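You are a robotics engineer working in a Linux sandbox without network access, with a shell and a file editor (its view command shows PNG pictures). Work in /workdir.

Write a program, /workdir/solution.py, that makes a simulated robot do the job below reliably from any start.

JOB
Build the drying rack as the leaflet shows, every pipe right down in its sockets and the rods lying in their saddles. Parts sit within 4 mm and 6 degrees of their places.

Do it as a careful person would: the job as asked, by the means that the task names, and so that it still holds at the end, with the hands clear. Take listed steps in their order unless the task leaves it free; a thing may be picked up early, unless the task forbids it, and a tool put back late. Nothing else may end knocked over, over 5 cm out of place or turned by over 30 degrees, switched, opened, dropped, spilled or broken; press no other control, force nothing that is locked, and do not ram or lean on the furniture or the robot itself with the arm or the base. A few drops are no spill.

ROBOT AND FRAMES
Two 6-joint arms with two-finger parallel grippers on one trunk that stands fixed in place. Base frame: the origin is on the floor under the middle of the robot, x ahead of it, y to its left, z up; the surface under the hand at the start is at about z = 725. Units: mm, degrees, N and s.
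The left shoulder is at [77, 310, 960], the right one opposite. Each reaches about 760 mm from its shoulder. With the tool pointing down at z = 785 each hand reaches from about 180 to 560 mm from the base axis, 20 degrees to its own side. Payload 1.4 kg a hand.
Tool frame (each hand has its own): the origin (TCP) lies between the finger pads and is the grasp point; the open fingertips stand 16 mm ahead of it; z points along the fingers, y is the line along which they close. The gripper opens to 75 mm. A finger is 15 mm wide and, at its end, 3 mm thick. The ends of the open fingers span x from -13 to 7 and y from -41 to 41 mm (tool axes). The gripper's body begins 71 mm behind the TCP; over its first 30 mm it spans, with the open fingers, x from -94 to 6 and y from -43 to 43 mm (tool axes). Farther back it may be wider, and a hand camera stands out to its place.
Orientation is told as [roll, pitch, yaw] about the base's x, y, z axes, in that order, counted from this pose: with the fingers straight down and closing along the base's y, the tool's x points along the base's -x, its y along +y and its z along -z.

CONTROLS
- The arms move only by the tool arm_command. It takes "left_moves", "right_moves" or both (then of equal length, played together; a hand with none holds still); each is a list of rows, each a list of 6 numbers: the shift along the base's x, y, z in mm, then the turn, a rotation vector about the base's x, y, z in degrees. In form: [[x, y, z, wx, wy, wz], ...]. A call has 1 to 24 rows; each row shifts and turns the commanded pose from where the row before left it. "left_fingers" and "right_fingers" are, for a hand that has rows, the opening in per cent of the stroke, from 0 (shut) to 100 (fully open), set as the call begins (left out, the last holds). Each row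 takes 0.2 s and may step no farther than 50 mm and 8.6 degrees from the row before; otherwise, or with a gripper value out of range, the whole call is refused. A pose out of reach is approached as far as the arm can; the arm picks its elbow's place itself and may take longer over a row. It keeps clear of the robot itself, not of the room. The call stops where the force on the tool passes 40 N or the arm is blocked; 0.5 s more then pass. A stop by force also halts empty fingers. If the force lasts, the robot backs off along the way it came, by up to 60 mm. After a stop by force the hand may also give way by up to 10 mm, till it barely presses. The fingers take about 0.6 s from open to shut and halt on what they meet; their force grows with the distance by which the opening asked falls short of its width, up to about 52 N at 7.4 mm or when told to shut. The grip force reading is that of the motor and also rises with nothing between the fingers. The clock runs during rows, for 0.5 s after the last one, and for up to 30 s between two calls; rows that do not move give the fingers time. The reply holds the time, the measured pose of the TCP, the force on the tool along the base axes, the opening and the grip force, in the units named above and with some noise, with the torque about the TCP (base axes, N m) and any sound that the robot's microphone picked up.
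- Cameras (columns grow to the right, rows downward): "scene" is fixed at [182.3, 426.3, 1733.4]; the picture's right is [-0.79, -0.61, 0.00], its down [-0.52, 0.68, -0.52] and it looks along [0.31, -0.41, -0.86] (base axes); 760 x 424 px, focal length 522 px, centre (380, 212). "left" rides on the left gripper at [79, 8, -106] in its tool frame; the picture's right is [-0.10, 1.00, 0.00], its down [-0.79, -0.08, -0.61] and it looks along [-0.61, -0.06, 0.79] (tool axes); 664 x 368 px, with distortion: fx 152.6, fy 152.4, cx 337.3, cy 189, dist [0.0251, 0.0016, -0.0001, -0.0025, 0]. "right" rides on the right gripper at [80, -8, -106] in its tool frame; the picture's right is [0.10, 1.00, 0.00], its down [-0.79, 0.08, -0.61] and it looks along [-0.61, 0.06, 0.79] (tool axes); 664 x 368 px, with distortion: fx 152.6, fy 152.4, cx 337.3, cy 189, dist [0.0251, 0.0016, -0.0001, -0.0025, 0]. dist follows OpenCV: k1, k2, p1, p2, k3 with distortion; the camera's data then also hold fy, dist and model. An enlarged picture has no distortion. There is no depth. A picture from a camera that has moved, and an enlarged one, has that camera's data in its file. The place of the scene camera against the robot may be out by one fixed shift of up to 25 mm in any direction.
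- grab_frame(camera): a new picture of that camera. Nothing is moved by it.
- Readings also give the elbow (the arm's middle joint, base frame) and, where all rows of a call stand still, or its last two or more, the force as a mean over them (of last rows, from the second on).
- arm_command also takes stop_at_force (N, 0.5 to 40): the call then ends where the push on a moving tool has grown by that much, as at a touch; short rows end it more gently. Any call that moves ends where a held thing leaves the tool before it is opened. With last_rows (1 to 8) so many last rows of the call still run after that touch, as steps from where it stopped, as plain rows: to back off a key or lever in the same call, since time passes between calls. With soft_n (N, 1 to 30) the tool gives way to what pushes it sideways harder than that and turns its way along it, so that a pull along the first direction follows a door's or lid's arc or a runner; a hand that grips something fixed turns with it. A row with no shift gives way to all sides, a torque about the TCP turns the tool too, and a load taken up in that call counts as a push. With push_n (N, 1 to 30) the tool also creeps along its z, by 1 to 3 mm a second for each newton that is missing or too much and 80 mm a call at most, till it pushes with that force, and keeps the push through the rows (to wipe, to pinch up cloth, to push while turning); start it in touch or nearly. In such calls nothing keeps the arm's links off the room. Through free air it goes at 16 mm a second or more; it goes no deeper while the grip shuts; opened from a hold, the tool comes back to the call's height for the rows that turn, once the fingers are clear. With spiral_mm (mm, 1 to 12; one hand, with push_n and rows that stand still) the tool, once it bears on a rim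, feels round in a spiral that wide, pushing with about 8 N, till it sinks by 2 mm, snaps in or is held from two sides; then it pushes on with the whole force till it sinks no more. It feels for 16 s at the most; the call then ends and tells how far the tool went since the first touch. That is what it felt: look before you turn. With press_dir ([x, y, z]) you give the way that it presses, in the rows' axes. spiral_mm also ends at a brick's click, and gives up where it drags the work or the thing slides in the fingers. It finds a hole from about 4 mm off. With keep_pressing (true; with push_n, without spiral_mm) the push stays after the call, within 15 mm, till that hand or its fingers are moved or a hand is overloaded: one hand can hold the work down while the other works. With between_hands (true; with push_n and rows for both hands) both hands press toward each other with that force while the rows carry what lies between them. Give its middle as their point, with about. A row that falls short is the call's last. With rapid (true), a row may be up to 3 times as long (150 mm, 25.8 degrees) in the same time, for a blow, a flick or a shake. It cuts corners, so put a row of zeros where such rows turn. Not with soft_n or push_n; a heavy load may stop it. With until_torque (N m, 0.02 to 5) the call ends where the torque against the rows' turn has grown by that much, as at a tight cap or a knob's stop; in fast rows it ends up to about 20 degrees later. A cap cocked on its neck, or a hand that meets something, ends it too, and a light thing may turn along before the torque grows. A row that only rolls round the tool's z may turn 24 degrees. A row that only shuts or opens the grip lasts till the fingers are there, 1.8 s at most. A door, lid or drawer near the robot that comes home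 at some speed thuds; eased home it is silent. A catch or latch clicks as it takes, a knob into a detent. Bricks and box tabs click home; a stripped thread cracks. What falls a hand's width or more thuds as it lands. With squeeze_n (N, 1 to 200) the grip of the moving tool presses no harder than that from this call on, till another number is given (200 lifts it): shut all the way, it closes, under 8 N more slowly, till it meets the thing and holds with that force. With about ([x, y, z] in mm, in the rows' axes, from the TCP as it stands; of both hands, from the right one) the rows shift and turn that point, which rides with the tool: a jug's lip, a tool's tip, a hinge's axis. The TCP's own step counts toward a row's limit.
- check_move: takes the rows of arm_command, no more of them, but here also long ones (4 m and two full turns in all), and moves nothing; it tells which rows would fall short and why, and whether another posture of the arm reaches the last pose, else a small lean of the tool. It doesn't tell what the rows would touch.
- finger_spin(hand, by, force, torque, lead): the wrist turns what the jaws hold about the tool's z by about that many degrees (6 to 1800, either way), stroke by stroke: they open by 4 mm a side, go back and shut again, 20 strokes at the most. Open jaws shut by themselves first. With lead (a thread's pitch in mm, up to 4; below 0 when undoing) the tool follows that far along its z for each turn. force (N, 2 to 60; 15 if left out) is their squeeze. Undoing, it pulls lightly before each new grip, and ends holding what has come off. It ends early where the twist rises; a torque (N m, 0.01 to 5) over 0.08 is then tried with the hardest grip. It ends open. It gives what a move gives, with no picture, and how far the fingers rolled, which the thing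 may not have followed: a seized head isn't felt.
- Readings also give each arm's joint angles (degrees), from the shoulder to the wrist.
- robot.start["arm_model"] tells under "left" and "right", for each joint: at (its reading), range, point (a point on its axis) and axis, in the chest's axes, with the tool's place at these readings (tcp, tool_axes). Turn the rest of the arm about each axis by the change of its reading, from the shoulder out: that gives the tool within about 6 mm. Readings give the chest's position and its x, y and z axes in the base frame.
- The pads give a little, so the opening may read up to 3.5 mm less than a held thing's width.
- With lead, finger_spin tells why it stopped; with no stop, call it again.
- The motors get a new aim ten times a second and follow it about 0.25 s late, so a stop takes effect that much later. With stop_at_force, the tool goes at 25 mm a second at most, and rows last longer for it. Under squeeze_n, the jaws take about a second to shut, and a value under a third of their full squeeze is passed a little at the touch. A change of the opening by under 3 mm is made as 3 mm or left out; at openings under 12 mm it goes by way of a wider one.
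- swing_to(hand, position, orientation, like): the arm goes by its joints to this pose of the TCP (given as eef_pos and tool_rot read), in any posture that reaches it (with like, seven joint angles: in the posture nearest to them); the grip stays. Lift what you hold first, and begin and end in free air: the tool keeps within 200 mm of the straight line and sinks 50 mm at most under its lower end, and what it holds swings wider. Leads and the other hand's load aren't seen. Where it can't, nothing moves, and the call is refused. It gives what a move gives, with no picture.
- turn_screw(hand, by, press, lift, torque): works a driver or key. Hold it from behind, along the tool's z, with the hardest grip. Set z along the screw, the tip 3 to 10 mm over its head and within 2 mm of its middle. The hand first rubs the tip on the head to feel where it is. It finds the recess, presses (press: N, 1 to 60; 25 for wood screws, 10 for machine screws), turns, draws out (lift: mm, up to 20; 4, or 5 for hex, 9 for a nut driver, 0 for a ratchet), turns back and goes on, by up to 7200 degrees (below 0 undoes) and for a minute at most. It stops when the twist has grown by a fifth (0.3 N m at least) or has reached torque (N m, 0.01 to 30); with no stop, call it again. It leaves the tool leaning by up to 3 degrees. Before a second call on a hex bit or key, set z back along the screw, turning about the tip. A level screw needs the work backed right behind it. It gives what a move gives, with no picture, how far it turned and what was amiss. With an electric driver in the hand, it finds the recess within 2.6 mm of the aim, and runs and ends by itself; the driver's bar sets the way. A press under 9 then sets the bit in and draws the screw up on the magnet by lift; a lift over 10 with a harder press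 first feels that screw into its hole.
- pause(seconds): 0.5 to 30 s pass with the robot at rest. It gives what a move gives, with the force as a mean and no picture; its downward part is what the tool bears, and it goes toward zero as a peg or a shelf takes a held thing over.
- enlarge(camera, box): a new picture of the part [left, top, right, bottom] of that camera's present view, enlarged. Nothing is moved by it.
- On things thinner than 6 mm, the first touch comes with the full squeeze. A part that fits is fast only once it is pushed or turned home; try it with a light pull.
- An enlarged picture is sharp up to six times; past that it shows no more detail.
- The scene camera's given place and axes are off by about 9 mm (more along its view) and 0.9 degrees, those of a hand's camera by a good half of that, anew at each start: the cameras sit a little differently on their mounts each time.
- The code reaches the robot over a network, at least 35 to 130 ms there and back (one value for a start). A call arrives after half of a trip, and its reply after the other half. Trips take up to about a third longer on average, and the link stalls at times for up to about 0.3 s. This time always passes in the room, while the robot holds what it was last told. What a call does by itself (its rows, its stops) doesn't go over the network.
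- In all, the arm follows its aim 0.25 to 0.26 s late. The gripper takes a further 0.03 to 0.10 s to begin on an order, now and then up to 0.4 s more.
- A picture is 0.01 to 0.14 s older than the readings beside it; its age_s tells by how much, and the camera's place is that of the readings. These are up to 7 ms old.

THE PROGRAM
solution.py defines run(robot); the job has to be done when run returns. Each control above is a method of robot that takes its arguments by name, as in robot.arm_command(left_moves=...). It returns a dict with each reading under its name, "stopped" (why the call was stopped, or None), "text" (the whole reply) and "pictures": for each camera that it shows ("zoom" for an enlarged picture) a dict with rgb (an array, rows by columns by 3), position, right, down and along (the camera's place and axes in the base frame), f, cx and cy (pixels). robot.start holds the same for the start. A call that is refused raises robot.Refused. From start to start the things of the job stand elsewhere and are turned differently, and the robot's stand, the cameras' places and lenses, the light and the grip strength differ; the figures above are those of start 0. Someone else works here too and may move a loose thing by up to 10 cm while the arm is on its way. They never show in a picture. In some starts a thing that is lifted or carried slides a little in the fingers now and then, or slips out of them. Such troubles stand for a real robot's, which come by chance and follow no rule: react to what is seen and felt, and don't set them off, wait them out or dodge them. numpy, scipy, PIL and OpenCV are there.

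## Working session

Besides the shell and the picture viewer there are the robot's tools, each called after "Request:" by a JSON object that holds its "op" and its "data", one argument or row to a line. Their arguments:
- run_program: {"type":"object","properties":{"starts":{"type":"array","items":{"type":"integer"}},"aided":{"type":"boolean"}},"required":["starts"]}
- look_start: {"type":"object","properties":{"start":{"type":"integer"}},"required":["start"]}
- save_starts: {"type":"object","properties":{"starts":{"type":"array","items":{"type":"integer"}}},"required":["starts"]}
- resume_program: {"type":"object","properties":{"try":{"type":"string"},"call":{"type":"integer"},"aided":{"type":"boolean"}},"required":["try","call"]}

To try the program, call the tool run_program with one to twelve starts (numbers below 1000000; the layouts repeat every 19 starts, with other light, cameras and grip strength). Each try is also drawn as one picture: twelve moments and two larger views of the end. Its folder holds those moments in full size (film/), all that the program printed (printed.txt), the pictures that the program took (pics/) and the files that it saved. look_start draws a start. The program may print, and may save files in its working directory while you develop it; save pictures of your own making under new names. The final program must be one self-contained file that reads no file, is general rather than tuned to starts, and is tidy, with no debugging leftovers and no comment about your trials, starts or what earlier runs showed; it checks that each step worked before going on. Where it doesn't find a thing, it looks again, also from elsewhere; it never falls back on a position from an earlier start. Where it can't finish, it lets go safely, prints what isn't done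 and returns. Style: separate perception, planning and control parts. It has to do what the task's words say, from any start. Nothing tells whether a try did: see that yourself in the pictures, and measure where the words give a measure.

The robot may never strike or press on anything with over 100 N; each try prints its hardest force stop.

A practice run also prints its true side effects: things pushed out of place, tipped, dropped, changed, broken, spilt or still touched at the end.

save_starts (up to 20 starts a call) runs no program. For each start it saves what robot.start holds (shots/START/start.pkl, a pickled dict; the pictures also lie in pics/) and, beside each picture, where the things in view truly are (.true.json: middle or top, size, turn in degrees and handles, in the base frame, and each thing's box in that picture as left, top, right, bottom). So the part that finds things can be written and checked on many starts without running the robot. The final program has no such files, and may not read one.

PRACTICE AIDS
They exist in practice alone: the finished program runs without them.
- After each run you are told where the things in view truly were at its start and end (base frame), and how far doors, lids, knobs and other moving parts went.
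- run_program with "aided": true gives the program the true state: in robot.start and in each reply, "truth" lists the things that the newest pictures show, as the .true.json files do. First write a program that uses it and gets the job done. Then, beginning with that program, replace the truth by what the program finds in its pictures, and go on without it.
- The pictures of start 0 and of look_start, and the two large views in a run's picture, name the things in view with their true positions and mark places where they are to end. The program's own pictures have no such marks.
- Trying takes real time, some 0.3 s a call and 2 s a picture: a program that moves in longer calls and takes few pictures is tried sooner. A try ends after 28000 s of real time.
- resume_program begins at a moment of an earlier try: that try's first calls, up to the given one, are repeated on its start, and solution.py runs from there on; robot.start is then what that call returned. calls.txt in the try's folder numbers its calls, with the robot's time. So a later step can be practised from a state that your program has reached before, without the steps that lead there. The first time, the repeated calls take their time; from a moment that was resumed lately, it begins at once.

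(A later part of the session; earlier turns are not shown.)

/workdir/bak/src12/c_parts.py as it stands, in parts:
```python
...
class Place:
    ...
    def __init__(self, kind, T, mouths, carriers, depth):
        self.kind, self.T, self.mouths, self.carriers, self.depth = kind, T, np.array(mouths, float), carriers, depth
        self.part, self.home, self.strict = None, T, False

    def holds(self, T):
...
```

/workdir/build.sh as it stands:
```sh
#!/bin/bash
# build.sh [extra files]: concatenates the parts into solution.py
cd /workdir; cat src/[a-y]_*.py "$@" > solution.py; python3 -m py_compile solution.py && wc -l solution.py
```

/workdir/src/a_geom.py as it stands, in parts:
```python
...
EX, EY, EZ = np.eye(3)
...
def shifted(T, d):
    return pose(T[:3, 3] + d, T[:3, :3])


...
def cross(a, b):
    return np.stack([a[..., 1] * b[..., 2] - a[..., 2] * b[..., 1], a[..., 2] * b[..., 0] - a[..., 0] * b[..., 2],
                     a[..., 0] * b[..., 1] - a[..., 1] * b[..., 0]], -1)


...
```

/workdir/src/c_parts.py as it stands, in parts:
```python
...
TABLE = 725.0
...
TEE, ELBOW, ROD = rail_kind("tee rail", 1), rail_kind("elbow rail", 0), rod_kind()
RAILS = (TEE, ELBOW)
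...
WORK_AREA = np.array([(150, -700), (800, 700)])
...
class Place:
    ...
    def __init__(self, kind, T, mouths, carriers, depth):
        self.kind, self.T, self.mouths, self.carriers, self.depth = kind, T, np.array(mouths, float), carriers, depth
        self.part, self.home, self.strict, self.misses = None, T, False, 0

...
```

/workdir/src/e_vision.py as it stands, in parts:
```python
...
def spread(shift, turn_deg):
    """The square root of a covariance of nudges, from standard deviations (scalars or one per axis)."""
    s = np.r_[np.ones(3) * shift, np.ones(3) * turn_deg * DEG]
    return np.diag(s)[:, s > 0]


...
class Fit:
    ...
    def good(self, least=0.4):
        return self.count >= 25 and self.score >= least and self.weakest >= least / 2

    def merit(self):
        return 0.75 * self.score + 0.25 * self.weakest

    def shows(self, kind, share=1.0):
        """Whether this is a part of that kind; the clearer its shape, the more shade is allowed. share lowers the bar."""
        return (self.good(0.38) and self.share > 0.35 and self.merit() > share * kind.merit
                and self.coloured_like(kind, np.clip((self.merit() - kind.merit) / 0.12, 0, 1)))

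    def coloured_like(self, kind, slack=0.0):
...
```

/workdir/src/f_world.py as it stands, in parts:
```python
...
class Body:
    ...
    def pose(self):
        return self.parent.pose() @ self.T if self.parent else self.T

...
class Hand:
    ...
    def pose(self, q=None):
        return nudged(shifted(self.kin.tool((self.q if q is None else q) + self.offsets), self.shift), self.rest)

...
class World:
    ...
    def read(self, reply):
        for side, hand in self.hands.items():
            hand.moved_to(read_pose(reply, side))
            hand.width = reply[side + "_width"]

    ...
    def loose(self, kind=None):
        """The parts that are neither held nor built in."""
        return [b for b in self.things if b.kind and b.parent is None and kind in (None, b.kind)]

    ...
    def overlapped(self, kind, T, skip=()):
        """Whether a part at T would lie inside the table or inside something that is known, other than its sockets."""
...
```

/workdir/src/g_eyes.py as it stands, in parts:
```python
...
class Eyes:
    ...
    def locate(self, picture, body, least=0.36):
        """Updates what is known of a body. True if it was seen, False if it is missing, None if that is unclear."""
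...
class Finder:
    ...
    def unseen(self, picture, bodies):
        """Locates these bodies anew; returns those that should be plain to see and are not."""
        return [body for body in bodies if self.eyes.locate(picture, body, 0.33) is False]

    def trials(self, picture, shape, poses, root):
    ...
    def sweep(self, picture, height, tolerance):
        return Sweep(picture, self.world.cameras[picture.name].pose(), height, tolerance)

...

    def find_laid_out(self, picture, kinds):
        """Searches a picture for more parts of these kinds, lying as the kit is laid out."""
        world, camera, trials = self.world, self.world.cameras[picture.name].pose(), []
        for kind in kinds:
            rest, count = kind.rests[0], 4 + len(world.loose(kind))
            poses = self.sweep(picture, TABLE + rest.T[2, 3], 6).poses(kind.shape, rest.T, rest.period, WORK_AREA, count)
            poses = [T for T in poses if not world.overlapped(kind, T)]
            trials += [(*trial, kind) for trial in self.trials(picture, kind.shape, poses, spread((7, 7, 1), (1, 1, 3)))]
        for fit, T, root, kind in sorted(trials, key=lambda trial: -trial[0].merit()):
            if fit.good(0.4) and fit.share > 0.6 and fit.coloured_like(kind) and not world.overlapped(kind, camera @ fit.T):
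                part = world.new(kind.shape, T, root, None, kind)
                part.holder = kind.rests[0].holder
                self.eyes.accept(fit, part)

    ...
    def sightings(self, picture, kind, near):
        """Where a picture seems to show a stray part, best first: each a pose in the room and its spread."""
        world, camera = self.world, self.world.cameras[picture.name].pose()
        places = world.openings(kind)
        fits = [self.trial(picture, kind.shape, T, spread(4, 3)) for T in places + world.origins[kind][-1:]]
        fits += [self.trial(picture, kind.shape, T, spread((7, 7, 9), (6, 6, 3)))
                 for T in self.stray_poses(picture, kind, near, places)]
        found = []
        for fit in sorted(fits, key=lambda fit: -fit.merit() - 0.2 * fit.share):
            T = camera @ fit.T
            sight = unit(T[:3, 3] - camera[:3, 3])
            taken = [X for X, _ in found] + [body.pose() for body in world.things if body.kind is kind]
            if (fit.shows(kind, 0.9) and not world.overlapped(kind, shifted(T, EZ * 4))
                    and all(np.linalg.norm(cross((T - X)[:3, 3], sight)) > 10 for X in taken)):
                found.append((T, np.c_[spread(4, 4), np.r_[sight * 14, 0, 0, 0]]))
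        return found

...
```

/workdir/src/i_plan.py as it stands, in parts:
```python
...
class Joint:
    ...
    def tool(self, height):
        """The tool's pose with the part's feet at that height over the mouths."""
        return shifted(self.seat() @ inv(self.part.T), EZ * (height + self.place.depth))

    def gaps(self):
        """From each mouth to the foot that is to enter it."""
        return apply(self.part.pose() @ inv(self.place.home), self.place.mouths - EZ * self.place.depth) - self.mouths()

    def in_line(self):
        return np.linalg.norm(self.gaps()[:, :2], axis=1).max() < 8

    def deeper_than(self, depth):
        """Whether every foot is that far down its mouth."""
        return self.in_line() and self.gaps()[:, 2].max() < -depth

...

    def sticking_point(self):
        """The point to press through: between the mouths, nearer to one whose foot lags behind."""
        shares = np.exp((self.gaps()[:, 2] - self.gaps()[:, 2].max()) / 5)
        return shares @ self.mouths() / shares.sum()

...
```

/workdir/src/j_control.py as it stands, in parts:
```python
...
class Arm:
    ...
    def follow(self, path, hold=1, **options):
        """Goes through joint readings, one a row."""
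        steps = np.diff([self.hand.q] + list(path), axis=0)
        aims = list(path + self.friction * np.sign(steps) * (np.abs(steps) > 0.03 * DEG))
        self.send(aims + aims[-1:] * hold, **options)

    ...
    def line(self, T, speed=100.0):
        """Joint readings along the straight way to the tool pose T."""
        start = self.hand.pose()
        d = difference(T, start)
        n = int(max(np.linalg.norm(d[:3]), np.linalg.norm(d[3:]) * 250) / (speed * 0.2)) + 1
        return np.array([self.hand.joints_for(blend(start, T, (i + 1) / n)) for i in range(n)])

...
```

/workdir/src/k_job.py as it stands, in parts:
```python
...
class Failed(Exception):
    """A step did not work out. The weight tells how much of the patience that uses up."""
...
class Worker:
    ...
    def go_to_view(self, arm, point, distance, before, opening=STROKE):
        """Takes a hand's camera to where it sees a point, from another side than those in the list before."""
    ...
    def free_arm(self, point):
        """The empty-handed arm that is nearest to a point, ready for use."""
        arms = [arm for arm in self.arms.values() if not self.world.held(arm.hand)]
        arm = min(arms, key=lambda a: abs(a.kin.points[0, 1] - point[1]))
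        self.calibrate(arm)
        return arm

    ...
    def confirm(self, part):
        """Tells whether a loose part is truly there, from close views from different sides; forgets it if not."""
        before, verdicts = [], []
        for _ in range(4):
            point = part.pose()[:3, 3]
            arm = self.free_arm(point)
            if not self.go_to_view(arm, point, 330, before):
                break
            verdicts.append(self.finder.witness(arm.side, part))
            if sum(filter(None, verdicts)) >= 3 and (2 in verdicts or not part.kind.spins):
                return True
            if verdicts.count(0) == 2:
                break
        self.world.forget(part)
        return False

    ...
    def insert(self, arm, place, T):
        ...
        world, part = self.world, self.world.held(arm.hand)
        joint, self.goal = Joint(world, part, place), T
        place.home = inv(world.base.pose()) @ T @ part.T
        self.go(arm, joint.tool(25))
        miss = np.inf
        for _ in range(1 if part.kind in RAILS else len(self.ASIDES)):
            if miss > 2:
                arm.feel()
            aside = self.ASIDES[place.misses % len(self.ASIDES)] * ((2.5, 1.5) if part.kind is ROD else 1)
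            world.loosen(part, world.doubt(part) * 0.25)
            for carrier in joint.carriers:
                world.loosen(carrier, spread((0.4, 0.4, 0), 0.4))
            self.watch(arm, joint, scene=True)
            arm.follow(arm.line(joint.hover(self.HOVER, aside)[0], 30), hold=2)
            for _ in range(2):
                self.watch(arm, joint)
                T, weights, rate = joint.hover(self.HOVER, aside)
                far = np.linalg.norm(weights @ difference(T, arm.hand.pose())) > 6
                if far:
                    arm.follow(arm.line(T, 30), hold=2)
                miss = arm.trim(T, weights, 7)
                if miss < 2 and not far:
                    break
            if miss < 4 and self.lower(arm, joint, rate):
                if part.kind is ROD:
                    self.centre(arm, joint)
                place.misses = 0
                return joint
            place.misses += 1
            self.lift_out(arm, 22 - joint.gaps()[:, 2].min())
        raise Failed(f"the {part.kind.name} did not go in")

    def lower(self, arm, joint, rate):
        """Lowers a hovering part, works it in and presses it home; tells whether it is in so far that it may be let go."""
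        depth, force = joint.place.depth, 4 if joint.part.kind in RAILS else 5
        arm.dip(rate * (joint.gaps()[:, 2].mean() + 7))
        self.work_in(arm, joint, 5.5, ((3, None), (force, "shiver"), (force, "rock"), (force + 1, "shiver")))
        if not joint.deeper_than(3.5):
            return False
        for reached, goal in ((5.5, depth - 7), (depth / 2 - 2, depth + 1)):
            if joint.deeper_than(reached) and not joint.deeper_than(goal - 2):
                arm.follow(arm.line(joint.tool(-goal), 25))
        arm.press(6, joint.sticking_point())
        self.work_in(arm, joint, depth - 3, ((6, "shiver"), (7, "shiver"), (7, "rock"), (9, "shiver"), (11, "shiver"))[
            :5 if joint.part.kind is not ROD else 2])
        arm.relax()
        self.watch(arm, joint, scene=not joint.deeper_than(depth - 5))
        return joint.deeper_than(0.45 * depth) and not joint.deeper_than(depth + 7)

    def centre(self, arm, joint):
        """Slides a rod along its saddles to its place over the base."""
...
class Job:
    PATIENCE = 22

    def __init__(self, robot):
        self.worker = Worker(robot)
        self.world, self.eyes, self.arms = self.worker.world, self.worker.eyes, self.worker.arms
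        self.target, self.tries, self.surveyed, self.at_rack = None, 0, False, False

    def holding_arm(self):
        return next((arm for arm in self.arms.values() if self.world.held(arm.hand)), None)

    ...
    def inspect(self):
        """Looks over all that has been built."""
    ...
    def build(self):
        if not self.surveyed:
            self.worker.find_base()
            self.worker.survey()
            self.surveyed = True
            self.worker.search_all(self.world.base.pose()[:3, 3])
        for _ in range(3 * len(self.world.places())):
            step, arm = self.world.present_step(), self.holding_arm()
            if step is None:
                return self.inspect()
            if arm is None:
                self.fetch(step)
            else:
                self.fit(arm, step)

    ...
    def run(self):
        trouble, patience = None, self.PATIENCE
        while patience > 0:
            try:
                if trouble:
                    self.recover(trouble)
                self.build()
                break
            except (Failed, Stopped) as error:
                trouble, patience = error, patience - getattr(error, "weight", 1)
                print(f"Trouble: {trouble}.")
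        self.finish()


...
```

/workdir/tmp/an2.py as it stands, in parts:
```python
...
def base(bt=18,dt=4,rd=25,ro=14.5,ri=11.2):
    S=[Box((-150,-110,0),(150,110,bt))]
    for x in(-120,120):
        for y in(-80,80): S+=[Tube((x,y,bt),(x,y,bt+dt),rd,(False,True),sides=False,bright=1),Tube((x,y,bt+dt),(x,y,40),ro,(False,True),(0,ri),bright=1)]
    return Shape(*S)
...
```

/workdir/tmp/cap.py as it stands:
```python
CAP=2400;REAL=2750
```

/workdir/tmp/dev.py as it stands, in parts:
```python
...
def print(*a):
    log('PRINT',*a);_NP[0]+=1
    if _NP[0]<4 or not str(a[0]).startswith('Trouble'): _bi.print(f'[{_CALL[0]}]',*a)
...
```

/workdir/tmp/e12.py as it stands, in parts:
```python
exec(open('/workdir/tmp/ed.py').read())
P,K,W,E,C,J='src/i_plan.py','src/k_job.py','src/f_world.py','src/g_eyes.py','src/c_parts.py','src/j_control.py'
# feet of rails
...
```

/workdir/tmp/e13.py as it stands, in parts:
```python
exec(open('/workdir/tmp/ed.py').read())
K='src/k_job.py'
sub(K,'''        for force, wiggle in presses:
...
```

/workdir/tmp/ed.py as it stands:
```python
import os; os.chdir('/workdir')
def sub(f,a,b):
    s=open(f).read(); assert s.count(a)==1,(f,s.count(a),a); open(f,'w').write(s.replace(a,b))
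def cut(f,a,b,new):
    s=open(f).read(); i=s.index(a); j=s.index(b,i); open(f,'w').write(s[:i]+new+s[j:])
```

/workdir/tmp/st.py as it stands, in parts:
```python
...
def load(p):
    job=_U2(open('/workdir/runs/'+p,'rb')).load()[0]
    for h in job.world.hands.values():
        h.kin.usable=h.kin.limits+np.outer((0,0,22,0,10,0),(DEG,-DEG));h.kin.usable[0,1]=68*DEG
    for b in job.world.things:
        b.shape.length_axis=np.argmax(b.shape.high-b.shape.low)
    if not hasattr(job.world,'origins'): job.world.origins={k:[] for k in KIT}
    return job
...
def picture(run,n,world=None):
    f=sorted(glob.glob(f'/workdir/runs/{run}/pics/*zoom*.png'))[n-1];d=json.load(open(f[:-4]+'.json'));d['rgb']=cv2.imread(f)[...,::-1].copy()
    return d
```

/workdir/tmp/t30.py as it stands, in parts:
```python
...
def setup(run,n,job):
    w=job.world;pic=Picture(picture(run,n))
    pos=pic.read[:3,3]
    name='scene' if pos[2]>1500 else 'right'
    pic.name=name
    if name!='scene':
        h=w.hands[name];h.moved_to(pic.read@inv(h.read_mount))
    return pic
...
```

```bash
cd /workdir; cp -r src bak/src13; grep -n "def read" -A12 src/f_world.py; grep -n "class World" -A16 src/f_world.py; python3 - <<'E'
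exec(open('/workdir/tmp/ed.py').read())
sub('src/c_parts.py',"self.part, self.home, self.strict, self.misses = None, T, False, 0","""self.part, self.home, self.strict = None, T, False
        self.misses, self.slide = 0, 0.0   # landings that have failed here, and the shift along x that they call for""")
sub('src/i_plan.py',"""    def in_line(self):
        return np.linalg.norm(self.gaps()[:, :2], axis=1).max() < 8
""","""    def in_line(self, within=11):
        return np.linalg.norm(self.gaps()[:, :2], axis=1).max() < within
""")
sub('src/i_plan.py',"""    def sticking_point(self):
""","""    def held_up_end(self):
        \"\"\"Which end of a rod, along the base's x, is held up while the other has sunk: -1 or 1; else 0.\"\"\"
        lag = self.gaps()[1, 2] - self.gaps()[0, 2]
        return np.sign(lag) * (abs(lag) > 8)

    def sticking_point(self):
""")
sub('src/k_job.py',"""% len(self.ASIDES)] * ((2.5, 1.5) if part.kind is ROD else 1)
""","""% len(self.ASIDES)] * ((0, 1.5) if part.kind is ROD else 1) + (place.slide, 0)
""")
sub('src/k_job.py',"""                if part.kind is ROD:
                    self.centre(arm, joint)
                place.misses = 0
                return joint
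            place.misses += 1
""","""                if part.kind is ROD and not place.slide:
                    self.centre(arm, joint)
                place.misses, place.slide = 0, 0.0
                return joint
            place.misses += 1
            if part.kind is ROD:   # an end is held up when its cap lies on the saddle, not outside it
                place.slide = np.clip(place.slide + 2.5 * joint.held_up_end(), -7.5, 7.5)
""")
sub('src/k_job.py',"""        for reached, goal in ((5.5, depth - 7), (depth / 2 - 2, depth + 1)):
            if joint.deeper_than(reached) and not joint.deeper_than(goal - 2):
                arm.follow(arm.line(joint.tool(-goal), 25))
""","""        if joint.deeper_than(5.5) and not joint.deeper_than(depth - 9):
            arm.follow(arm.line(joint.tool(7 - depth), 25))
        if joint.deeper_than(depth / 2 - 2) and not (joint.deeper_than(depth - 1) and joint.in_line(5)):
            arm.follow(arm.line(joint.tool(-depth - 1), 25))
""")
sub('src/k_job.py',"""        for _ in range(4):
            point = part.pose()[:3, 3]
            arm = self.free_arm(point)
            if not self.go_to_view(arm, point, 330, before):
""","""        for distance in (330, 280, 330, 280):
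            point = part.pose()[:3, 3]
            arm = self.free_arm(point)
            if not self.go_to_view(arm, point, distance, before):
""")
sub('src/k_job.py',"""    PATIENCE = 22
""","""    PATIENCE = 22        # the weight of the troubles after which the job is given up
    TIME_LIMIT = 2400    # and the time
""")
sub('src/k_job.py',"""                return self.inspect()
            if arm is None:
""","""                return self.inspect()
            if self.world.time > self.TIME_LIMIT:
                raise Failed("the time is up", weight=self.PATIENCE)
            if arm is None:
""")
sub('src/k_job.py',"while patience > 0:","while patience > 0 and self.world.time < self.TIME_LIMIT:")
sub('src/g_eyes.py',"""        return [body for body in bodies if self.eyes.locate(picture, body, 0.33) is False]
""","""        bars = [0.27 if body.kind in RAILS and len(body.seen_from) > 1 else 0.33 for body in bodies]
        return [body for body, bar in zip(bodies, bars) if self.eyes.locate(picture, body, bar) is False]
""")
cut('src/g_eyes.py',"    def find_laid_out(","        for fit, T, root, kind in sorted","""    def laid_out_trials(self, picture, kind, count):
        \"\"\"Trials of a part, lying as the kit is laid out, at the free spots that match a picture best.\"\"\"
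        rest, count = kind.rests[0], count + len(self.world.loose(kind))
        poses = self.sweep(picture, TABLE + rest.T[2, 3], 6).poses(kind.shape, rest.T, rest.period, WORK_AREA, count)
        poses = [T for T in poses if not self.world.overlapped(kind, T)]
        return self.trials(picture, kind.shape, poses, spread((7, 7, 1), (1, 1, 3)))

    def find_laid_out(self, picture, kinds):
        \"\"\"Searches a picture for more parts of these kinds, lying as the kit is laid out.\"\"\"
        world, camera = self.world, self.world.cameras[picture.name].pose()
        trials = [(*trial, kind) for kind in kinds for trial in self.laid_out_trials(picture, kind, 4)]
""")
sub('src/g_eyes.py',"""        found = []
        for fit in sorted(fits, key=lambda fit: -fit.merit() - 0.2 * fit.share):
""","""        fits, found = [fit for fit in fits if fit.shows(kind, 0.9)], []
        if kind in RAILS:   # a rail in the shade shows but faintly from afar, and is worth a closer look
            fits += [fit for fit, _, _ in self.laid_out_trials(picture, kind, 7)
                     if fit.good(0.28) and fit.share > 0.6 and fit.coloured_like(kind)]
        for fit in sorted(fits, key=lambda fit: -fit.merit() - 0.2 * fit.share):
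""")
sub('src/g_eyes.py',"""            if (fit.shows(kind, 0.9) and not world.overlapped(kind, shifted(T, EZ * 4))
                    and all(np.linalg.norm(cross((T - X)[:3, 3], sight)) > 10 for X in taken)):
""","""            apart = all(np.linalg.norm(cross((T - X)[:3, 3], sight)) > 10 for X in taken)
            if apart and not world.overlapped(kind, shifted(T, EZ * 4)):
""")
E
grep -n "^RAILS" src/*.py
```

```text
101:    def read(self, reply):
102-        for side, hand in self.hands.items():
103-            hand.moved_to(read_pose(reply, side))
104-            hand.width = reply[side + "_width"]
105-
106-    def new(self, shape, T, root, parent=None, kind=None):
107-        body = self.spare.pop() if self.spare else Body(self, shape, T, root)
108-        body.shape, body.kind, body.seen_from, body.holder = shape, kind, set(), None
109-        self.put(body, parent, T, root)
110-        self.things.append(body)
111-        return body
112-
113-    def forget(self, body):
89:class World:
90-    """All that is known: the hands, the cameras, and the things on the table."""
91-
92-    def __init__(self, start):
93-        self.nodes, self.cov, self.things, self.spare, self.holders = [], np.zeros((0, 0)), [], [], []
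94-        self.base = self.block = None
95-        self.steps, self.bad_poses, self.table_points, self.origins = rack_steps(), [], [], {kind: [] for kind in KIT}
96-        self.hands = {side: Hand(self, start, side) for side in ("left", "right")}
97-        self.cameras = {side: hand.camera for side, hand in self.hands.items()}
98-        self.cameras["scene"] = Body(self, None, camera_pose(start["pictures"]["scene"]), spread(15, 0.8))
99-        self.right_end, self.back_end = min(-455, start["right_eef_pos"][1] - 60), 0
100-
101-    def read(self, reply):
102-        for side, hand in self.hands.items():
103-            hand.moved_to(read_pose(reply, side))
104-            hand.width = reply[side + "_width"]
105-
src/c_parts.py:91:RAILS = (TEE, ELBOW)
```

```bash
cd /workdir; python3 - <<'E'
exec(open('/workdir/tmp/ed.py').read())
sub('src/f_world.py',"""    def read(self, reply):
""","""    def read(self, reply):
        self.time = reply["time_s"]
""")
sub('src/f_world.py',"""start["right_eef_pos"][1] - 60), 0
""","""start["right_eef_pos"][1] - 60), 0
        self.time = start["time_s"]
""")
E
python3 -c "
import pickle,glob
d=pickle.load(open(sorted(glob.glob('/workdir/shots/*/start.pkl'))[0],'rb'));print(d['time_s'])"
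cat > tmp/t33.py <<'E'
exec(open('/workdir/tmp/t30.py').read().split("if __name__")[0])
run,st=sys.argv[1:3]
for n in map(int,sys.argv[3:]):
    job=load(f'{run}/{st}.pkl');w=job.world;F=job.worker.finder;E=job.eyes
    pic=setup(run,n,job);E.locate(pic,w.base);F.unseen(pic,w.loose())
    t=time.process_time()
    print(n,[T[:3,3].round() for T,_ in F.sightings(pic,ELBOW,w.base.pose()[:3,3])],round(time.process_time()-t),flush=True)
E
(OMP_NUM_THREADS=1 python3 tmp/t33.py 031_start278 s107 24 28 38 41 > /tmp/a.txt 2>&1 &  OMP_NUM_THREADS=1 python3 tmp/t33.py 031_start297 s112 23 27 > /tmp/b.txt 2>&1; wait); cat /tmp/a.txt /tmp/b.txt; echo 'CAP=2400;REAL=600' > tmp/cap.py; ./build.sh tmp/dev.py tmp/cap.py
```

```text
0.0
24 [array([ 540., -622.,  747.])] 9
28 [array([ 538., -621.,  749.])] 7
38 [array([ 541., -622.,  747.])] 8
41 [array([ 540., -623.,  747.])] 7
23 [array([ 537., -623.,  747.])] 12
27 [array([ 537., -622.,  747.])] 7
2563 solution.py
```

Request:
{"op": "run_program", "data": {
  "starts": [278,297,316,335,354,373,392,411,270,271]
}}

```text
start 278: the program ran to its end; ended at 239 s after 70 calls; force stops 0; side effects: none; picture: runs/032_start278/film.png
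truly, at the start (base frame, mm): drying rack base middle [523.0, -102.0, 745.0], turned -100.0 degrees; long pipe middle [589.0, 168.0, 794.0], turned -91.0 degrees; long pipe middle [588.0, 112.0, 794.0], turned -91.0 degrees; long pipe middle [649.0, 167.0, 794.0], turned -91.0 degrees; long pipe middle [648.0, 111.0, 794.0], turned -91.0 degrees; tee rail middle [674.0, 224.0, 750.0], turned 90.0 degrees; drying rod middle [558.0, -305.0, 748.0], turned -2.0 degrees; tee rail middle [558.0, 387.0, 750.0], turned -16.0 degrees; drying rod middle [556.0, -345.0, 748.0], turned -2.0 degrees; short pipe middle [470.0, 171.0, 779.0], turned -91.0 degrees; short pipe middle [468.0, 115.0, 779.0], turned -91.0 degrees; short pipe middle [529.0, 170.0, 779.0], turned -91.0 degrees; short pipe middle [528.0, 114.0, 779.0], turned -91.0 degrees; elbow rail middle [564.0, -482.0, 750.0], turned -92.0 degrees; drying rod middle [555.0, -385.0, 748.0], turned -2.0 degrees; elbow rail middle [535.0, -621.0, 750.0], turned -63.0 degrees
truly, at the end (base frame, mm): drying rack base middle [523.0, -102.0, 745.0], turned -100.0 degrees; long pipe middle [589.0, 168.0, 794.0], turned -91.0 degrees; long pipe middle [588.0, 112.0, 794.0], turned -91.0 degrees; long pipe middle [649.0, 167.0, 794.0], turned -91.0 degrees; long pipe middle [648.0, 111.0, 794.0], turned -91.0 degrees; tee rail middle [674.0, 224.0, 750.0], turned 90.0 degrees; drying rod middle [558.0, -305.0, 748.0], turned -2.0 degrees; tee rail middle [558.0, 387.0, 750.0], turned -16.0 degrees; drying rod middle [556.0, -345.0, 748.0], turned -2.0 degrees; short pipe middle [470.0, 171.0, 779.0], turned -91.0 degrees; short pipe middle [468.0, 115.0, 779.0], turned -91.0 degrees; short pipe middle [529.0, 170.0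, 779.0], turned -91.0 degrees; short pipe middle [528.0, 114.0, 779.0], turned -91.0 degrees; elbow rail middle [564.0, -482.0, 750.0], turned -92.0 degrees; drying rod middle [555.0, -385.0, 748.0], turned -2.0 degrees; elbow rail middle [535.0, -621.0, 750.0], turned -63.0 degrees
raise KeyError('cap')
                                                                                          ^^^^^^^^^^^^^^^^^^^^^
KeyError: 'cap'

start 297: the program ran to its end; ended at 228 s after 84 calls; force stops 0; side effects: rack long post1 is still touched; picture: runs/032_start297/film.png
truly, at the start (base frame, mm): drying rack base middle [523.0, -102.0, 745.0], turned -100.0 degrees; long pipe middle [590.0, 168.0, 794.0], turned -91.0 degrees; long pipe middle [588.0, 112.0, 794.0], turned -91.0 degrees; long pipe middle [649.0, 167.0, 794.0], turned -91.0 degrees; long pipe middle [648.0, 111.0, 794.0], turned -91.0 degrees; tee rail middle [674.0, 224.0, 750.0], turned 90.0 degrees; drying rod middle [558.0, -305.0, 748.0], turned -2.0 degrees; tee rail middle [558.0, 387.0, 750.0], turned -16.0 degrees; drying rod middle [556.0, -345.0, 748.0], turned -2.0 degrees; short pipe middle [470.0, 171.0, 779.0], turned -91.0 degrees; short pipe middle [468.0, 115.0, 779.0], turned -91.0 degrees; short pipe middle [530.0, 169.0, 779.0], turned -91.0 degrees; short pipe middle [528.0, 113.0, 779.0], turned -91.0 degrees; elbow rail middle [564.0, -482.0, 750.0], turned -92.0 degrees; drying rod middle [555.0, -385.0, 748.0], turned -2.0 degrees; elbow rail middle [534.0, -621.0, 750.0], turned -63.0 degrees
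truly, at the end (base frame, mm): drying rack base middle [523.0, -102.0, 745.0], turned -100.0 degrees; long pipe middle [589.0, 168.0, 794.0], turned -91.0 degrees; long pipe middle [581.0, -233.0, 817.0], turned -159.0 degrees; long pipe middle [649.0, 167.0, 794.0], turned -91.0 degrees; long pipe middle [648.0, 111.0, 794.0], turned -91.0 degrees; tee rail middle [674.0, 224.0, 750.0], turned 90.0 degrees; drying rod middle [558.0, -305.0, 748.0], turned -2.0 degrees; tee rail middle [558.0, 387.0, 750.0], turned -16.0 degrees; drying rod middle [556.0, -345.0, 748.0], turned -2.0 degrees; short pipe middle [470.0, 171.0, 779.0], turned -91.0 degrees; short pipe middle [468.0, 115.0, 779.0], turned -91.0 degrees; short pipe middle [530.0, 169.0, 779.0], turned -91.0 degrees; short pipe middle [528.0, 113.0, 779.0], turned -91.0 degrees; elbow rail middle [564.0, -482.0, 750.0], turned -92.0 degrees; drying rod middle [555.0, -385.0, 748.0], turned -2.0 degrees; elbow rail middle [534.0, -621.0, 750.0], turned -63.0 degrees
raise KeyError('cap')
                                                                                          ^^^^^^^^^^^^^^^^^^^^^
KeyError: 'cap'

start 316: the program ran to its end; ended at 227 s after 68 calls; force stops 0; side effects: none; picture: runs/032_start316/film.png
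truly, at the start (base frame, mm): drying rack base middle [523.0, -102.0, 745.0], turned -100.0 degrees; long pipe middle [590.0, 168.0, 794.0], turned -91.0 degrees; long pipe middle [588.0, 112.0, 794.0], turned -91.0 degrees; long pipe middle [649.0, 167.0, 794.0], turned -91.0 degrees; long pipe middle [648.0, 111.0, 794.0], turned -91.0 degrees; tee rail middle [674.0, 224.0, 750.0], turned 90.0 degrees; drying rod middle [558.0, -305.0, 748.0], turned -2.0 degrees; tee rail middle [558.0, 387.0, 750.0], turned -16.0 degrees; drying rod middle [556.0, -345.0, 748.0], turned -2.0 degrees; short pipe middle [470.0, 171.0, 779.0], turned -91.0 degrees; short pipe middle [468.0, 115.0, 779.0], turned -91.0 degrees; short pipe middle [530.0, 169.0, 779.0], turned -91.0 degrees; short pipe middle [528.0, 113.0, 779.0], turned -91.0 degrees; elbow rail middle [564.0, -482.0, 750.0], turned -92.0 degrees; drying rod middle [555.0, -385.0, 748.0], turned -2.0 degrees; elbow rail middle [534.0, -621.0, 750.0], turned -63.0 degrees
truly, at the end (base frame, mm): drying rack base middle [523.0, -102.0, 745.0], turned -100.0 degrees; long pipe middle [590.0, 168.0, 794.0], turned -91.0 degrees; long pipe middle [588.0, 112.0, 794.0], turned -91.0 degrees; long pipe middle [649.0, 167.0, 794.0], turned -91.0 degrees; long pipe middle [648.0, 111.0, 794.0], turned -91.0 degrees; tee rail middle [674.0, 224.0, 750.0], turned 90.0 degrees; drying rod middle [558.0, -305.0, 748.0], turned -2.0 degrees; tee rail middle [558.0, 387.0, 750.0], turned -16.0 degrees; drying rod middle [556.0, -345.0, 748.0], turned -2.0 degrees; short pipe middle [470.0, 171.0, 779.0], turned -91.0 degrees; short pipe middle [468.0, 115.0, 779.0], turned -91.0 degrees; short pipe middle [530.0, 169.0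, 779.0], turned -91.0 degrees; short pipe middle [528.0, 113.0, 779.0], turned -91.0 degrees; elbow rail middle [564.0, -482.0, 750.0], turned -92.0 degrees; drying rod middle [555.0, -385.0, 748.0], turned -2.0 degrees; elbow rail middle [534.0, -621.0, 750.0], turned -63.0 degrees
raise KeyError('cap')
                                                                                          ^^^^^^^^^^^^^^^^^^^^^
KeyError: 'cap'

start 335: the program ran to its end; ended at 209 s after 104 calls; force stops 0; side effects: rack long post2 is still touched; picture: runs/032_start335/film.png
truly, at the start (base frame, mm): drying rack base middle [523.0, -102.0, 745.0], turned -100.0 degrees; long pipe middle [590.0, 168.0, 794.0], turned -91.0 degrees; long pipe middle [588.0, 112.0, 794.0], turned -91.0 degrees; long pipe middle [649.0, 167.0, 794.0], turned -91.0 degrees; long pipe middle [648.0, 111.0, 794.0], turned -91.0 degrees; tee rail middle [674.0, 224.0, 750.0], turned 90.0 degrees; drying rod middle [558.0, -305.0, 748.0], turned -2.0 degrees; tee rail middle [558.0, 387.0, 750.0], turned -16.0 degrees; drying rod middle [556.0, -345.0, 748.0], turned -2.0 degrees; short pipe middle [470.0, 171.0, 779.0], turned -91.0 degrees; short pipe middle [468.0, 115.0, 779.0], turned -91.0 degrees; short pipe middle [530.0, 169.0, 779.0], turned -91.0 degrees; short pipe middle [528.0, 113.0, 779.0], turned -91.0 degrees; elbow rail middle [564.0, -482.0, 750.0], turned -92.0 degrees; drying rod middle [555.0, -385.0, 748.0], turned -2.0 degrees; elbow rail middle [534.0, -621.0, 750.0], turned -63.0 degrees
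truly, at the end (base frame, mm): drying rack base middle [523.0, -102.0, 745.0], turned -100.0 degrees; long pipe middle [623.0, 2.0, 802.0], turned -110.0 degrees; long pipe middle [582.0, -233.0, 802.0], turned -159.0 degrees; long pipe middle [649.0, 168.0, 795.0], turned -91.0 degrees; long pipe middle [647.0, 112.0, 794.0], turned -91.0 degrees; tee rail middle [674.0, 224.0, 750.0], turned 90.0 degrees; drying rod middle [558.0, -305.0, 748.0], turned -2.0 degrees; tee rail middle [558.0, 387.0, 750.0], turned -16.0 degrees; drying rod middle [556.0, -345.0, 748.0], turned -2.0 degrees; short pipe middle [469.0, 172.0, 779.0], turned -91.0 degrees; short pipe middle [468.0, 116.0, 779.0], turned -91.0 degrees; short pipe middle [529.0, 170.0, 779.0], turned -91.0 degrees; short pipe middle [527.0, 114.0, 779.0], turned -91.0 degrees; elbow rail middle [564.0, -482.0, 750.0], turned -92.0 degrees; drying rod middle [555.0, -385.0, 748.0], turned -2.0 degrees; elbow rail middle [534.0, -621.0, 750.0], turned -63.0 degrees
raise KeyError('cap')
                                                                                          ^^^^^^^^^^^^^^^^^^^^^
KeyError: 'cap'

start 354: the program ran to its end; ended at 250 s after 74 calls; force stops 0; side effects: none; picture: runs/032_start354/film.png
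truly, at the start (base frame, mm): drying rack base middle [523.0, -102.0, 745.0], turned -100.0 degrees; long pipe middle [590.0, 168.0, 794.0], turned -91.0 degrees; long pipe middle [588.0, 112.0, 794.0], turned -91.0 degrees; long pipe middle [649.0, 167.0, 794.0], turned -91.0 degrees; long pipe middle [648.0, 111.0, 794.0], turned -91.0 degrees; tee rail middle [674.0, 224.0, 750.0], turned 90.0 degrees; drying rod middle [558.0, -305.0, 748.0], turned -2.0 degrees; tee rail middle [558.0, 387.0, 750.0], turned -16.0 degrees; drying rod middle [556.0, -345.0, 748.0], turned -2.0 degrees; short pipe middle [470.0, 171.0, 779.0], turned -91.0 degrees; short pipe middle [468.0, 115.0, 779.0], turned -91.0 degrees; short pipe middle [530.0, 169.0, 779.0], turned -91.0 degrees; short pipe middle [528.0, 113.0, 779.0], turned -91.0 degrees; elbow rail middle [564.0, -482.0, 750.0], turned -92.0 degrees; drying rod middle [555.0, -385.0, 748.0], turned -2.0 degrees; elbow rail middle [534.0, -621.0, 750.0], turned -63.0 degrees
truly, at the end (base frame, mm): drying rack base middle [523.0, -102.0, 745.0], turned -100.0 degrees; long pipe middle [590.0, 168.0, 794.0], turned -91.0 degrees; long pipe middle [588.0, 112.0, 794.0], turned -91.0 degrees; long pipe middle [649.0, 167.0, 794.0], turned -91.0 degrees; long pipe middle [648.0, 111.0, 794.0], turned -91.0 degrees; tee rail middle [674.0, 224.0, 750.0], turned 90.0 degrees; drying rod middle [558.0, -305.0, 748.0], turned -2.0 degrees; tee rail middle [558.0, 387.0, 750.0], turned -16.0 degrees; drying rod middle [556.0, -345.0, 748.0], turned -2.0 degrees; short pipe middle [470.0, 171.0, 779.0], turned -91.0 degrees; short pipe middle [468.0, 115.0, 779.0], turned -91.0 degrees; short pipe middle [530.0, 169.0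, 779.0], turned -91.0 degrees; short pipe middle [528.0, 113.0, 779.0], turned -91.0 degrees; elbow rail middle [564.0, -482.0, 750.0], turned -92.0 degrees; drying rod middle [555.0, -385.0, 748.0], turned -2.0 degrees; elbow rail middle [534.0, -621.0, 750.0], turned -63.0 degrees
raise KeyError('cap')
                                                                                          ^^^^^^^^^^^^^^^^^^^^^
KeyError: 'cap'

start 373: the program ran to its end; ended at 224 s after 75 calls; force stops 0; side effects: rack long post1 is still touched; picture: runs/032_start373/film.png
truly, at the start (base frame, mm): drying rack base middle [523.0, -102.0, 745.0], turned -100.0 degrees; long pipe middle [590.0, 168.0, 794.0], turned -91.0 degrees; long pipe middle [588.0, 112.0, 794.0], turned -91.0 degrees; long pipe middle [649.0, 167.0, 794.0], turned -91.0 degrees; long pipe middle [648.0, 111.0, 794.0], turned -91.0 degrees; tee rail middle [674.0, 224.0, 750.0], turned 90.0 degrees; drying rod middle [558.0, -305.0, 748.0], turned -2.0 degrees; tee rail middle [558.0, 387.0, 750.0], turned -16.0 degrees; drying rod middle [556.0, -345.0, 748.0], turned -2.0 degrees; short pipe middle [470.0, 171.0, 779.0], turned -91.0 degrees; short pipe middle [468.0, 115.0, 779.0], turned -91.0 degrees; short pipe middle [530.0, 169.0, 779.0], turned -91.0 degrees; short pipe middle [528.0, 113.0, 779.0], turned -91.0 degrees; elbow rail middle [564.0, -482.0, 750.0], turned -92.0 degrees; drying rod middle [555.0, -385.0, 748.0], turned -2.0 degrees; elbow rail middle [534.0, -621.0, 750.0], turned -63.0 degrees
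truly, at the end (base frame, mm): drying rack base middle [523.0, -102.0, 745.0], turned -100.0 degrees; long pipe middle [590.0, 168.0, 794.0], turned -91.0 degrees; long pipe middle [581.0, -227.0, 844.0], turned -159.0 degrees; long pipe middle [650.0, 167.0, 794.0], turned -91.0 degrees; long pipe middle [648.0, 111.0, 794.0], turned -91.0 degrees; tee rail middle [674.0, 224.0, 750.0], turned 90.0 degrees; drying rod middle [558.0, -305.0, 748.0], turned -2.0 degrees; tee rail middle [558.0, 387.0, 750.0], turned -16.0 degrees; drying rod middle [556.0, -345.0, 748.0], turned -2.0 degrees; short pipe middle [470.0, 171.0, 779.0], turned -91.0 degrees; short pipe middle [468.0, 115.0, 779.0], turned -91.0 degrees; short pipe middle [530.0, 169.0, 779.0], turned -91.0 degrees; short pipe middle [528.0, 113.0, 779.0], turned -91.0 degrees; elbow rail middle [564.0, -482.0, 750.0], turned -92.0 degrees; drying rod middle [555.0, -385.0, 748.0], turned -2.0 degrees; elbow rail middle [534.0, -621.0, 750.0], turned -63.0 degrees
raise KeyError('cap')
                                                                                          ^^^^^^^^^^^^^^^^^^^^^
KeyError: 'cap'

start 392: the program ran to its end; ended at 218 s after 64 calls; force stops 0; side effects: rack long post1 is still touched; picture: runs/032_start392/film.png
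truly, at the start (base frame, mm): drying rack base middle [523.0, -102.0, 745.0], turned -100.0 degrees; long pipe middle [590.0, 168.0, 794.0], turned -91.0 degrees; long pipe middle [588.0, 112.0, 794.0], turned -91.0 degrees; long pipe middle [649.0, 167.0, 794.0], turned -91.0 degrees; long pipe middle [648.0, 111.0, 794.0], turned -91.0 degrees; tee rail middle [674.0, 224.0, 750.0], turned 90.0 degrees; drying rod middle [558.0, -305.0, 748.0], turned -2.0 degrees; tee rail middle [558.0, 387.0, 750.0], turned -16.0 degrees; drying rod middle [556.0, -345.0, 748.0], turned -2.0 degrees; short pipe middle [470.0, 171.0, 779.0], turned -91.0 degrees; short pipe middle [468.0, 115.0, 779.0], turned -91.0 degrees; short pipe middle [530.0, 169.0, 779.0], turned -91.0 degrees; short pipe middle [528.0, 113.0, 779.0], turned -91.0 degrees; elbow rail middle [564.0, -482.0, 750.0], turned -92.0 degrees; drying rod middle [555.0, -385.0, 748.0], turned -2.0 degrees; elbow rail middle [534.0, -621.0, 750.0], turned -63.0 degrees
truly, at the end (base frame, mm): drying rack base middle [523.0, -102.0, 745.0], turned -100.0 degrees; long pipe middle [590.0, 168.0, 794.0], turned -91.0 degrees; long pipe middle [588.0, 113.0, 795.0], turned -96.0 degrees; long pipe middle [650.0, 167.0, 794.0], turned -91.0 degrees; long pipe middle [648.0, 111.0, 794.0], turned -91.0 degrees; tee rail middle [674.0, 224.0, 750.0], turned 90.0 degrees; drying rod middle [558.0, -305.0, 748.0], turned -2.0 degrees; tee rail middle [558.0, 387.0, 750.0], turned -16.0 degrees; drying rod middle [556.0, -345.0, 748.0], turned -2.0 degrees; short pipe middle [470.0, 171.0, 779.0], turned -91.0 degrees; short pipe middle [468.0, 115.0, 779.0], turned -91.0 degrees; short pipe middle [530.0, 169.0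, 779.0], turned -91.0 degrees; short pipe middle [528.0, 113.0, 779.0], turned -91.0 degrees; elbow rail middle [564.0, -482.0, 750.0], turned -92.0 degrees; drying rod middle [555.0, -385.0, 748.0], turned -2.0 degrees; elbow rail middle [534.0, -621.0, 750.0], turned -63.0 degrees
raise KeyError('cap')
                                                                                          ^^^^^^^^^^^^^^^^^^^^^
KeyError: 'cap'

start 411: the program ran to its end; ended at 221 s after 79 calls; force stops 0; side effects: rack long post1 is still touched; picture: runs/032_start411/film.png
truly, at the start (base frame, mm): drying rack base middle [523.0, -102.0, 745.0], turned -100.0 degrees; long pipe middle [590.0, 168.0, 794.0], turned -91.0 degrees; long pipe middle [588.0, 112.0, 794.0], turned -91.0 degrees; long pipe middle [649.0, 167.0, 794.0], turned -91.0 degrees; long pipe middle [648.0, 111.0, 794.0], turned -91.0 degrees; tee rail middle [674.0, 224.0, 750.0], turned 90.0 degrees; drying rod middle [558.0, -305.0, 748.0], turned -2.0 degrees; tee rail middle [558.0, 387.0, 750.0], turned -16.0 degrees; drying rod middle [556.0, -345.0, 748.0], turned -2.0 degrees; short pipe middle [470.0, 171.0, 779.0], turned -91.0 degrees; short pipe middle [468.0, 115.0, 779.0], turned -91.0 degrees; short pipe middle [530.0, 169.0, 779.0], turned -91.0 degrees; short pipe middle [528.0, 113.0, 779.0], turned -91.0 degrees; elbow rail middle [564.0, -482.0, 750.0], turned -92.0 degrees; drying rod middle [555.0, -385.0, 748.0], turned -2.0 degrees; elbow rail middle [534.0, -621.0, 750.0], turned -63.0 degrees
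truly, at the end (base frame, mm): drying rack base middle [523.0, -102.0, 745.0], turned -100.0 degrees; long pipe middle [589.0, 168.0, 794.0], turned -91.0 degrees; long pipe middle [581.0, -231.0, 825.0], turned -159.0 degrees; long pipe middle [649.0, 167.0, 794.0], turned -91.0 degrees; long pipe middle [648.0, 111.0, 794.0], turned -91.0 degrees; tee rail middle [674.0, 224.0, 750.0], turned 90.0 degrees; drying rod middle [558.0, -305.0, 748.0], turned -2.0 degrees; tee rail middle [558.0, 387.0, 750.0], turned -16.0 degrees; drying rod middle [556.0, -345.0, 748.0], turned -2.0 degrees; short pipe middle [470.0, 171.0, 779.0], turned -91.0 degrees; short pipe middle [468.0, 115.0, 779.0], turned -91.0 degrees; short pipe middle [530.0, 169.0, 779.0], turned -91.0 degrees; short pipe middle [528.0, 113.0, 779.0], turned -91.0 degrees; elbow rail middle [564.0, -482.0, 750.0], turned -92.0 degrees; drying rod middle [555.0, -385.0, 748.0], turned -2.0 degrees; elbow rail middle [534.0, -621.0, 750.0], turned -63.0 degrees
raise KeyError('cap')
                                                                                          ^^^^^^^^^^^^^^^^^^^^^
KeyError: 'cap'

start 270: the program ran to its end; ended at 213 s after 90 calls; force stops 0; side effects: rack long post1 is still touched; picture: runs/032_start270/film.png
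truly, at the start (base frame, mm): drying rack base middle [494.0, 93.0, 745.0], turned -95.0 degrees; long pipe middle [551.0, 383.0, 794.0], turned -99.0 degrees; long pipe middle [543.0, 328.0, 794.0], turned -99.0 degrees; long pipe middle [611.0, 374.0, 794.0], turned -99.0 degrees; long pipe middle [602.0, 319.0, 794.0], turned -99.0 degrees; tee rail middle [698.0, 392.0, 750.0], turned 0.0 degrees; drying rod middle [515.0, -100.0, 748.0], turned 0.0 degrees; tee rail middle [576.0, 558.0, 750.0], turned -117.0 degrees; drying rod middle [515.0, -140.0, 748.0], turned 0.0 degrees; short pipe middle [433.0, 402.0, 779.0], turned -99.0 degrees; short pipe middle [424.0, 347.0, 779.0], turned -99.0 degrees; short pipe middle [492.0, 393.0, 779.0], turned -99.0 degrees; short pipe middle [483.0, 337.0, 779.0], turned -99.0 degrees; elbow rail middle [516.0, -293.0, 750.0], turned -90.0 degrees; drying rod middle [515.0, -180.0, 748.0], turned 0.0 degrees; elbow rail middle [632.0, -397.0, 750.0], turned -92.0 degrees
truly, at the end (base frame, mm): drying rack base middle [494.0, 93.0, 745.0], turned -95.0 degrees; long pipe middle [564.0, -34.0, 802.0], turned -105.0 degrees; long pipe middle [585.0, 207.0, 828.0], turned 155.0 degrees; long pipe middle [611.0, 374.0, 794.0], turned -99.0 degrees; long pipe middle [602.0, 319.0, 794.0], turned -99.0 degrees; tee rail middle [698.0, 392.0, 750.0], turned 0.0 degrees; drying rod middle [515.0, -100.0, 748.0], turned 0.0 degrees; tee rail middle [576.0, 558.0, 750.0], turned -117.0 degrees; drying rod middle [515.0, -140.0, 748.0], turned 0.0 degrees; short pipe middle [433.0, 402.0, 779.0], turned -99.0 degrees; short pipe middle [424.0, 347.0, 779.0], turned -99.0 degrees; short pipe middle [492.0, 393.0, 779.0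], turned -99.0 degrees; short pipe middle [483.0, 337.0, 779.0], turned -99.0 degrees; elbow rail middle [516.0, -293.0, 750.0], turned -90.0 degrees; drying rod middle [515.0, -180.0, 748.0], turned 0.0 degrees; elbow rail middle [632.0, -397.0, 750.0], turned -92.0 degrees
raise KeyError('cap')
                                                                                          ^^^^^^^^^^^^^^^^^^^^^
KeyError: 'cap'

start 271: the program ran to its end; ended at 192 s after 88 calls; force stops 0; side effects: rack long post0 is still touched; picture: runs/032_start271/film.png
truly, at the start (base frame, mm): drying rack base middle [449.0, 39.0, 745.0], turned -95.0 degrees; long pipe middle [451.0, 294.0, 794.0], turned -90.0 degrees; long pipe middle [451.0, 238.0, 794.0], turned -90.0 degrees; long pipe middle [511.0, 294.0, 794.0], turned -90.0 degrees; long pipe middle [511.0, 238.0, 794.0], turned -90.0 degrees; tee rail middle [426.0, 374.0, 750.0], turned 103.0 degrees; drying rod middle [481.0, -158.0, 748.0], turned 0.0 degrees; tee rail middle [515.0, 515.0, 750.0], turned 57.0 degrees; drying rod middle [481.0, -198.0, 748.0], turned 0.0 degrees; short pipe middle [331.0, 293.0, 779.0], turned -90.0 degrees; short pipe middle [331.0, 237.0, 779.0], turned -90.0 degrees; short pipe middle [391.0, 293.0, 779.0], turned -90.0 degrees; short pipe middle [391.0, 237.0, 779.0], turned -90.0 degrees; elbow rail middle [454.0, -355.0, 750.0], turned -90.0 degrees; drying rod middle [482.0, -238.0, 748.0], turned 0.0 degrees; elbow rail middle [454.0, -466.0, 750.0], turned -136.0 degrees
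truly, at the end (base frame, mm): drying rack base middle [449.0, 39.0, 745.0], turned -95.0 degrees; long pipe middle [540.0, 152.0, 828.0], turned -67.0 degrees; long pipe middle [518.0, -87.0, 802.0], turned 166.0 degrees; long pipe middle [511.0, 294.0, 794.0], turned -90.0 degrees; long pipe middle [511.0, 238.0, 794.0], turned -90.0 degrees; tee rail middle [426.0, 374.0, 750.0], turned 103.0 degrees; drying rod middle [481.0, -158.0, 748.0], turned 0.0 degrees; tee rail middle [515.0, 515.0, 750.0], turned 57.0 degrees; drying rod middle [481.0, -198.0, 748.0], turned 0.0 degrees; short pipe middle [331.0, 293.0, 779.0], turned -90.0 degrees; short pipe middle [331.0, 237.0, 779.0], turned -90.0 degrees; short pipe middle [391.0, 294.0, 779.0], turned -90.0 degrees; short pipe middle [391.0, 238.0, 779.0], turned -90.0 degrees; elbow rail middle [454.0, -355.0, 750.0], turned -90.0 degrees; drying rod middle [482.0, -238.0, 748.0], turned 0.0 degrees; elbow rail middle [454.0, -466.0, 750.0], turned -136.0 degrees
raise KeyError('cap')
                                                                                          ^^^^^^^^^^^^^^^^^^^^^
KeyError: 'cap'
```

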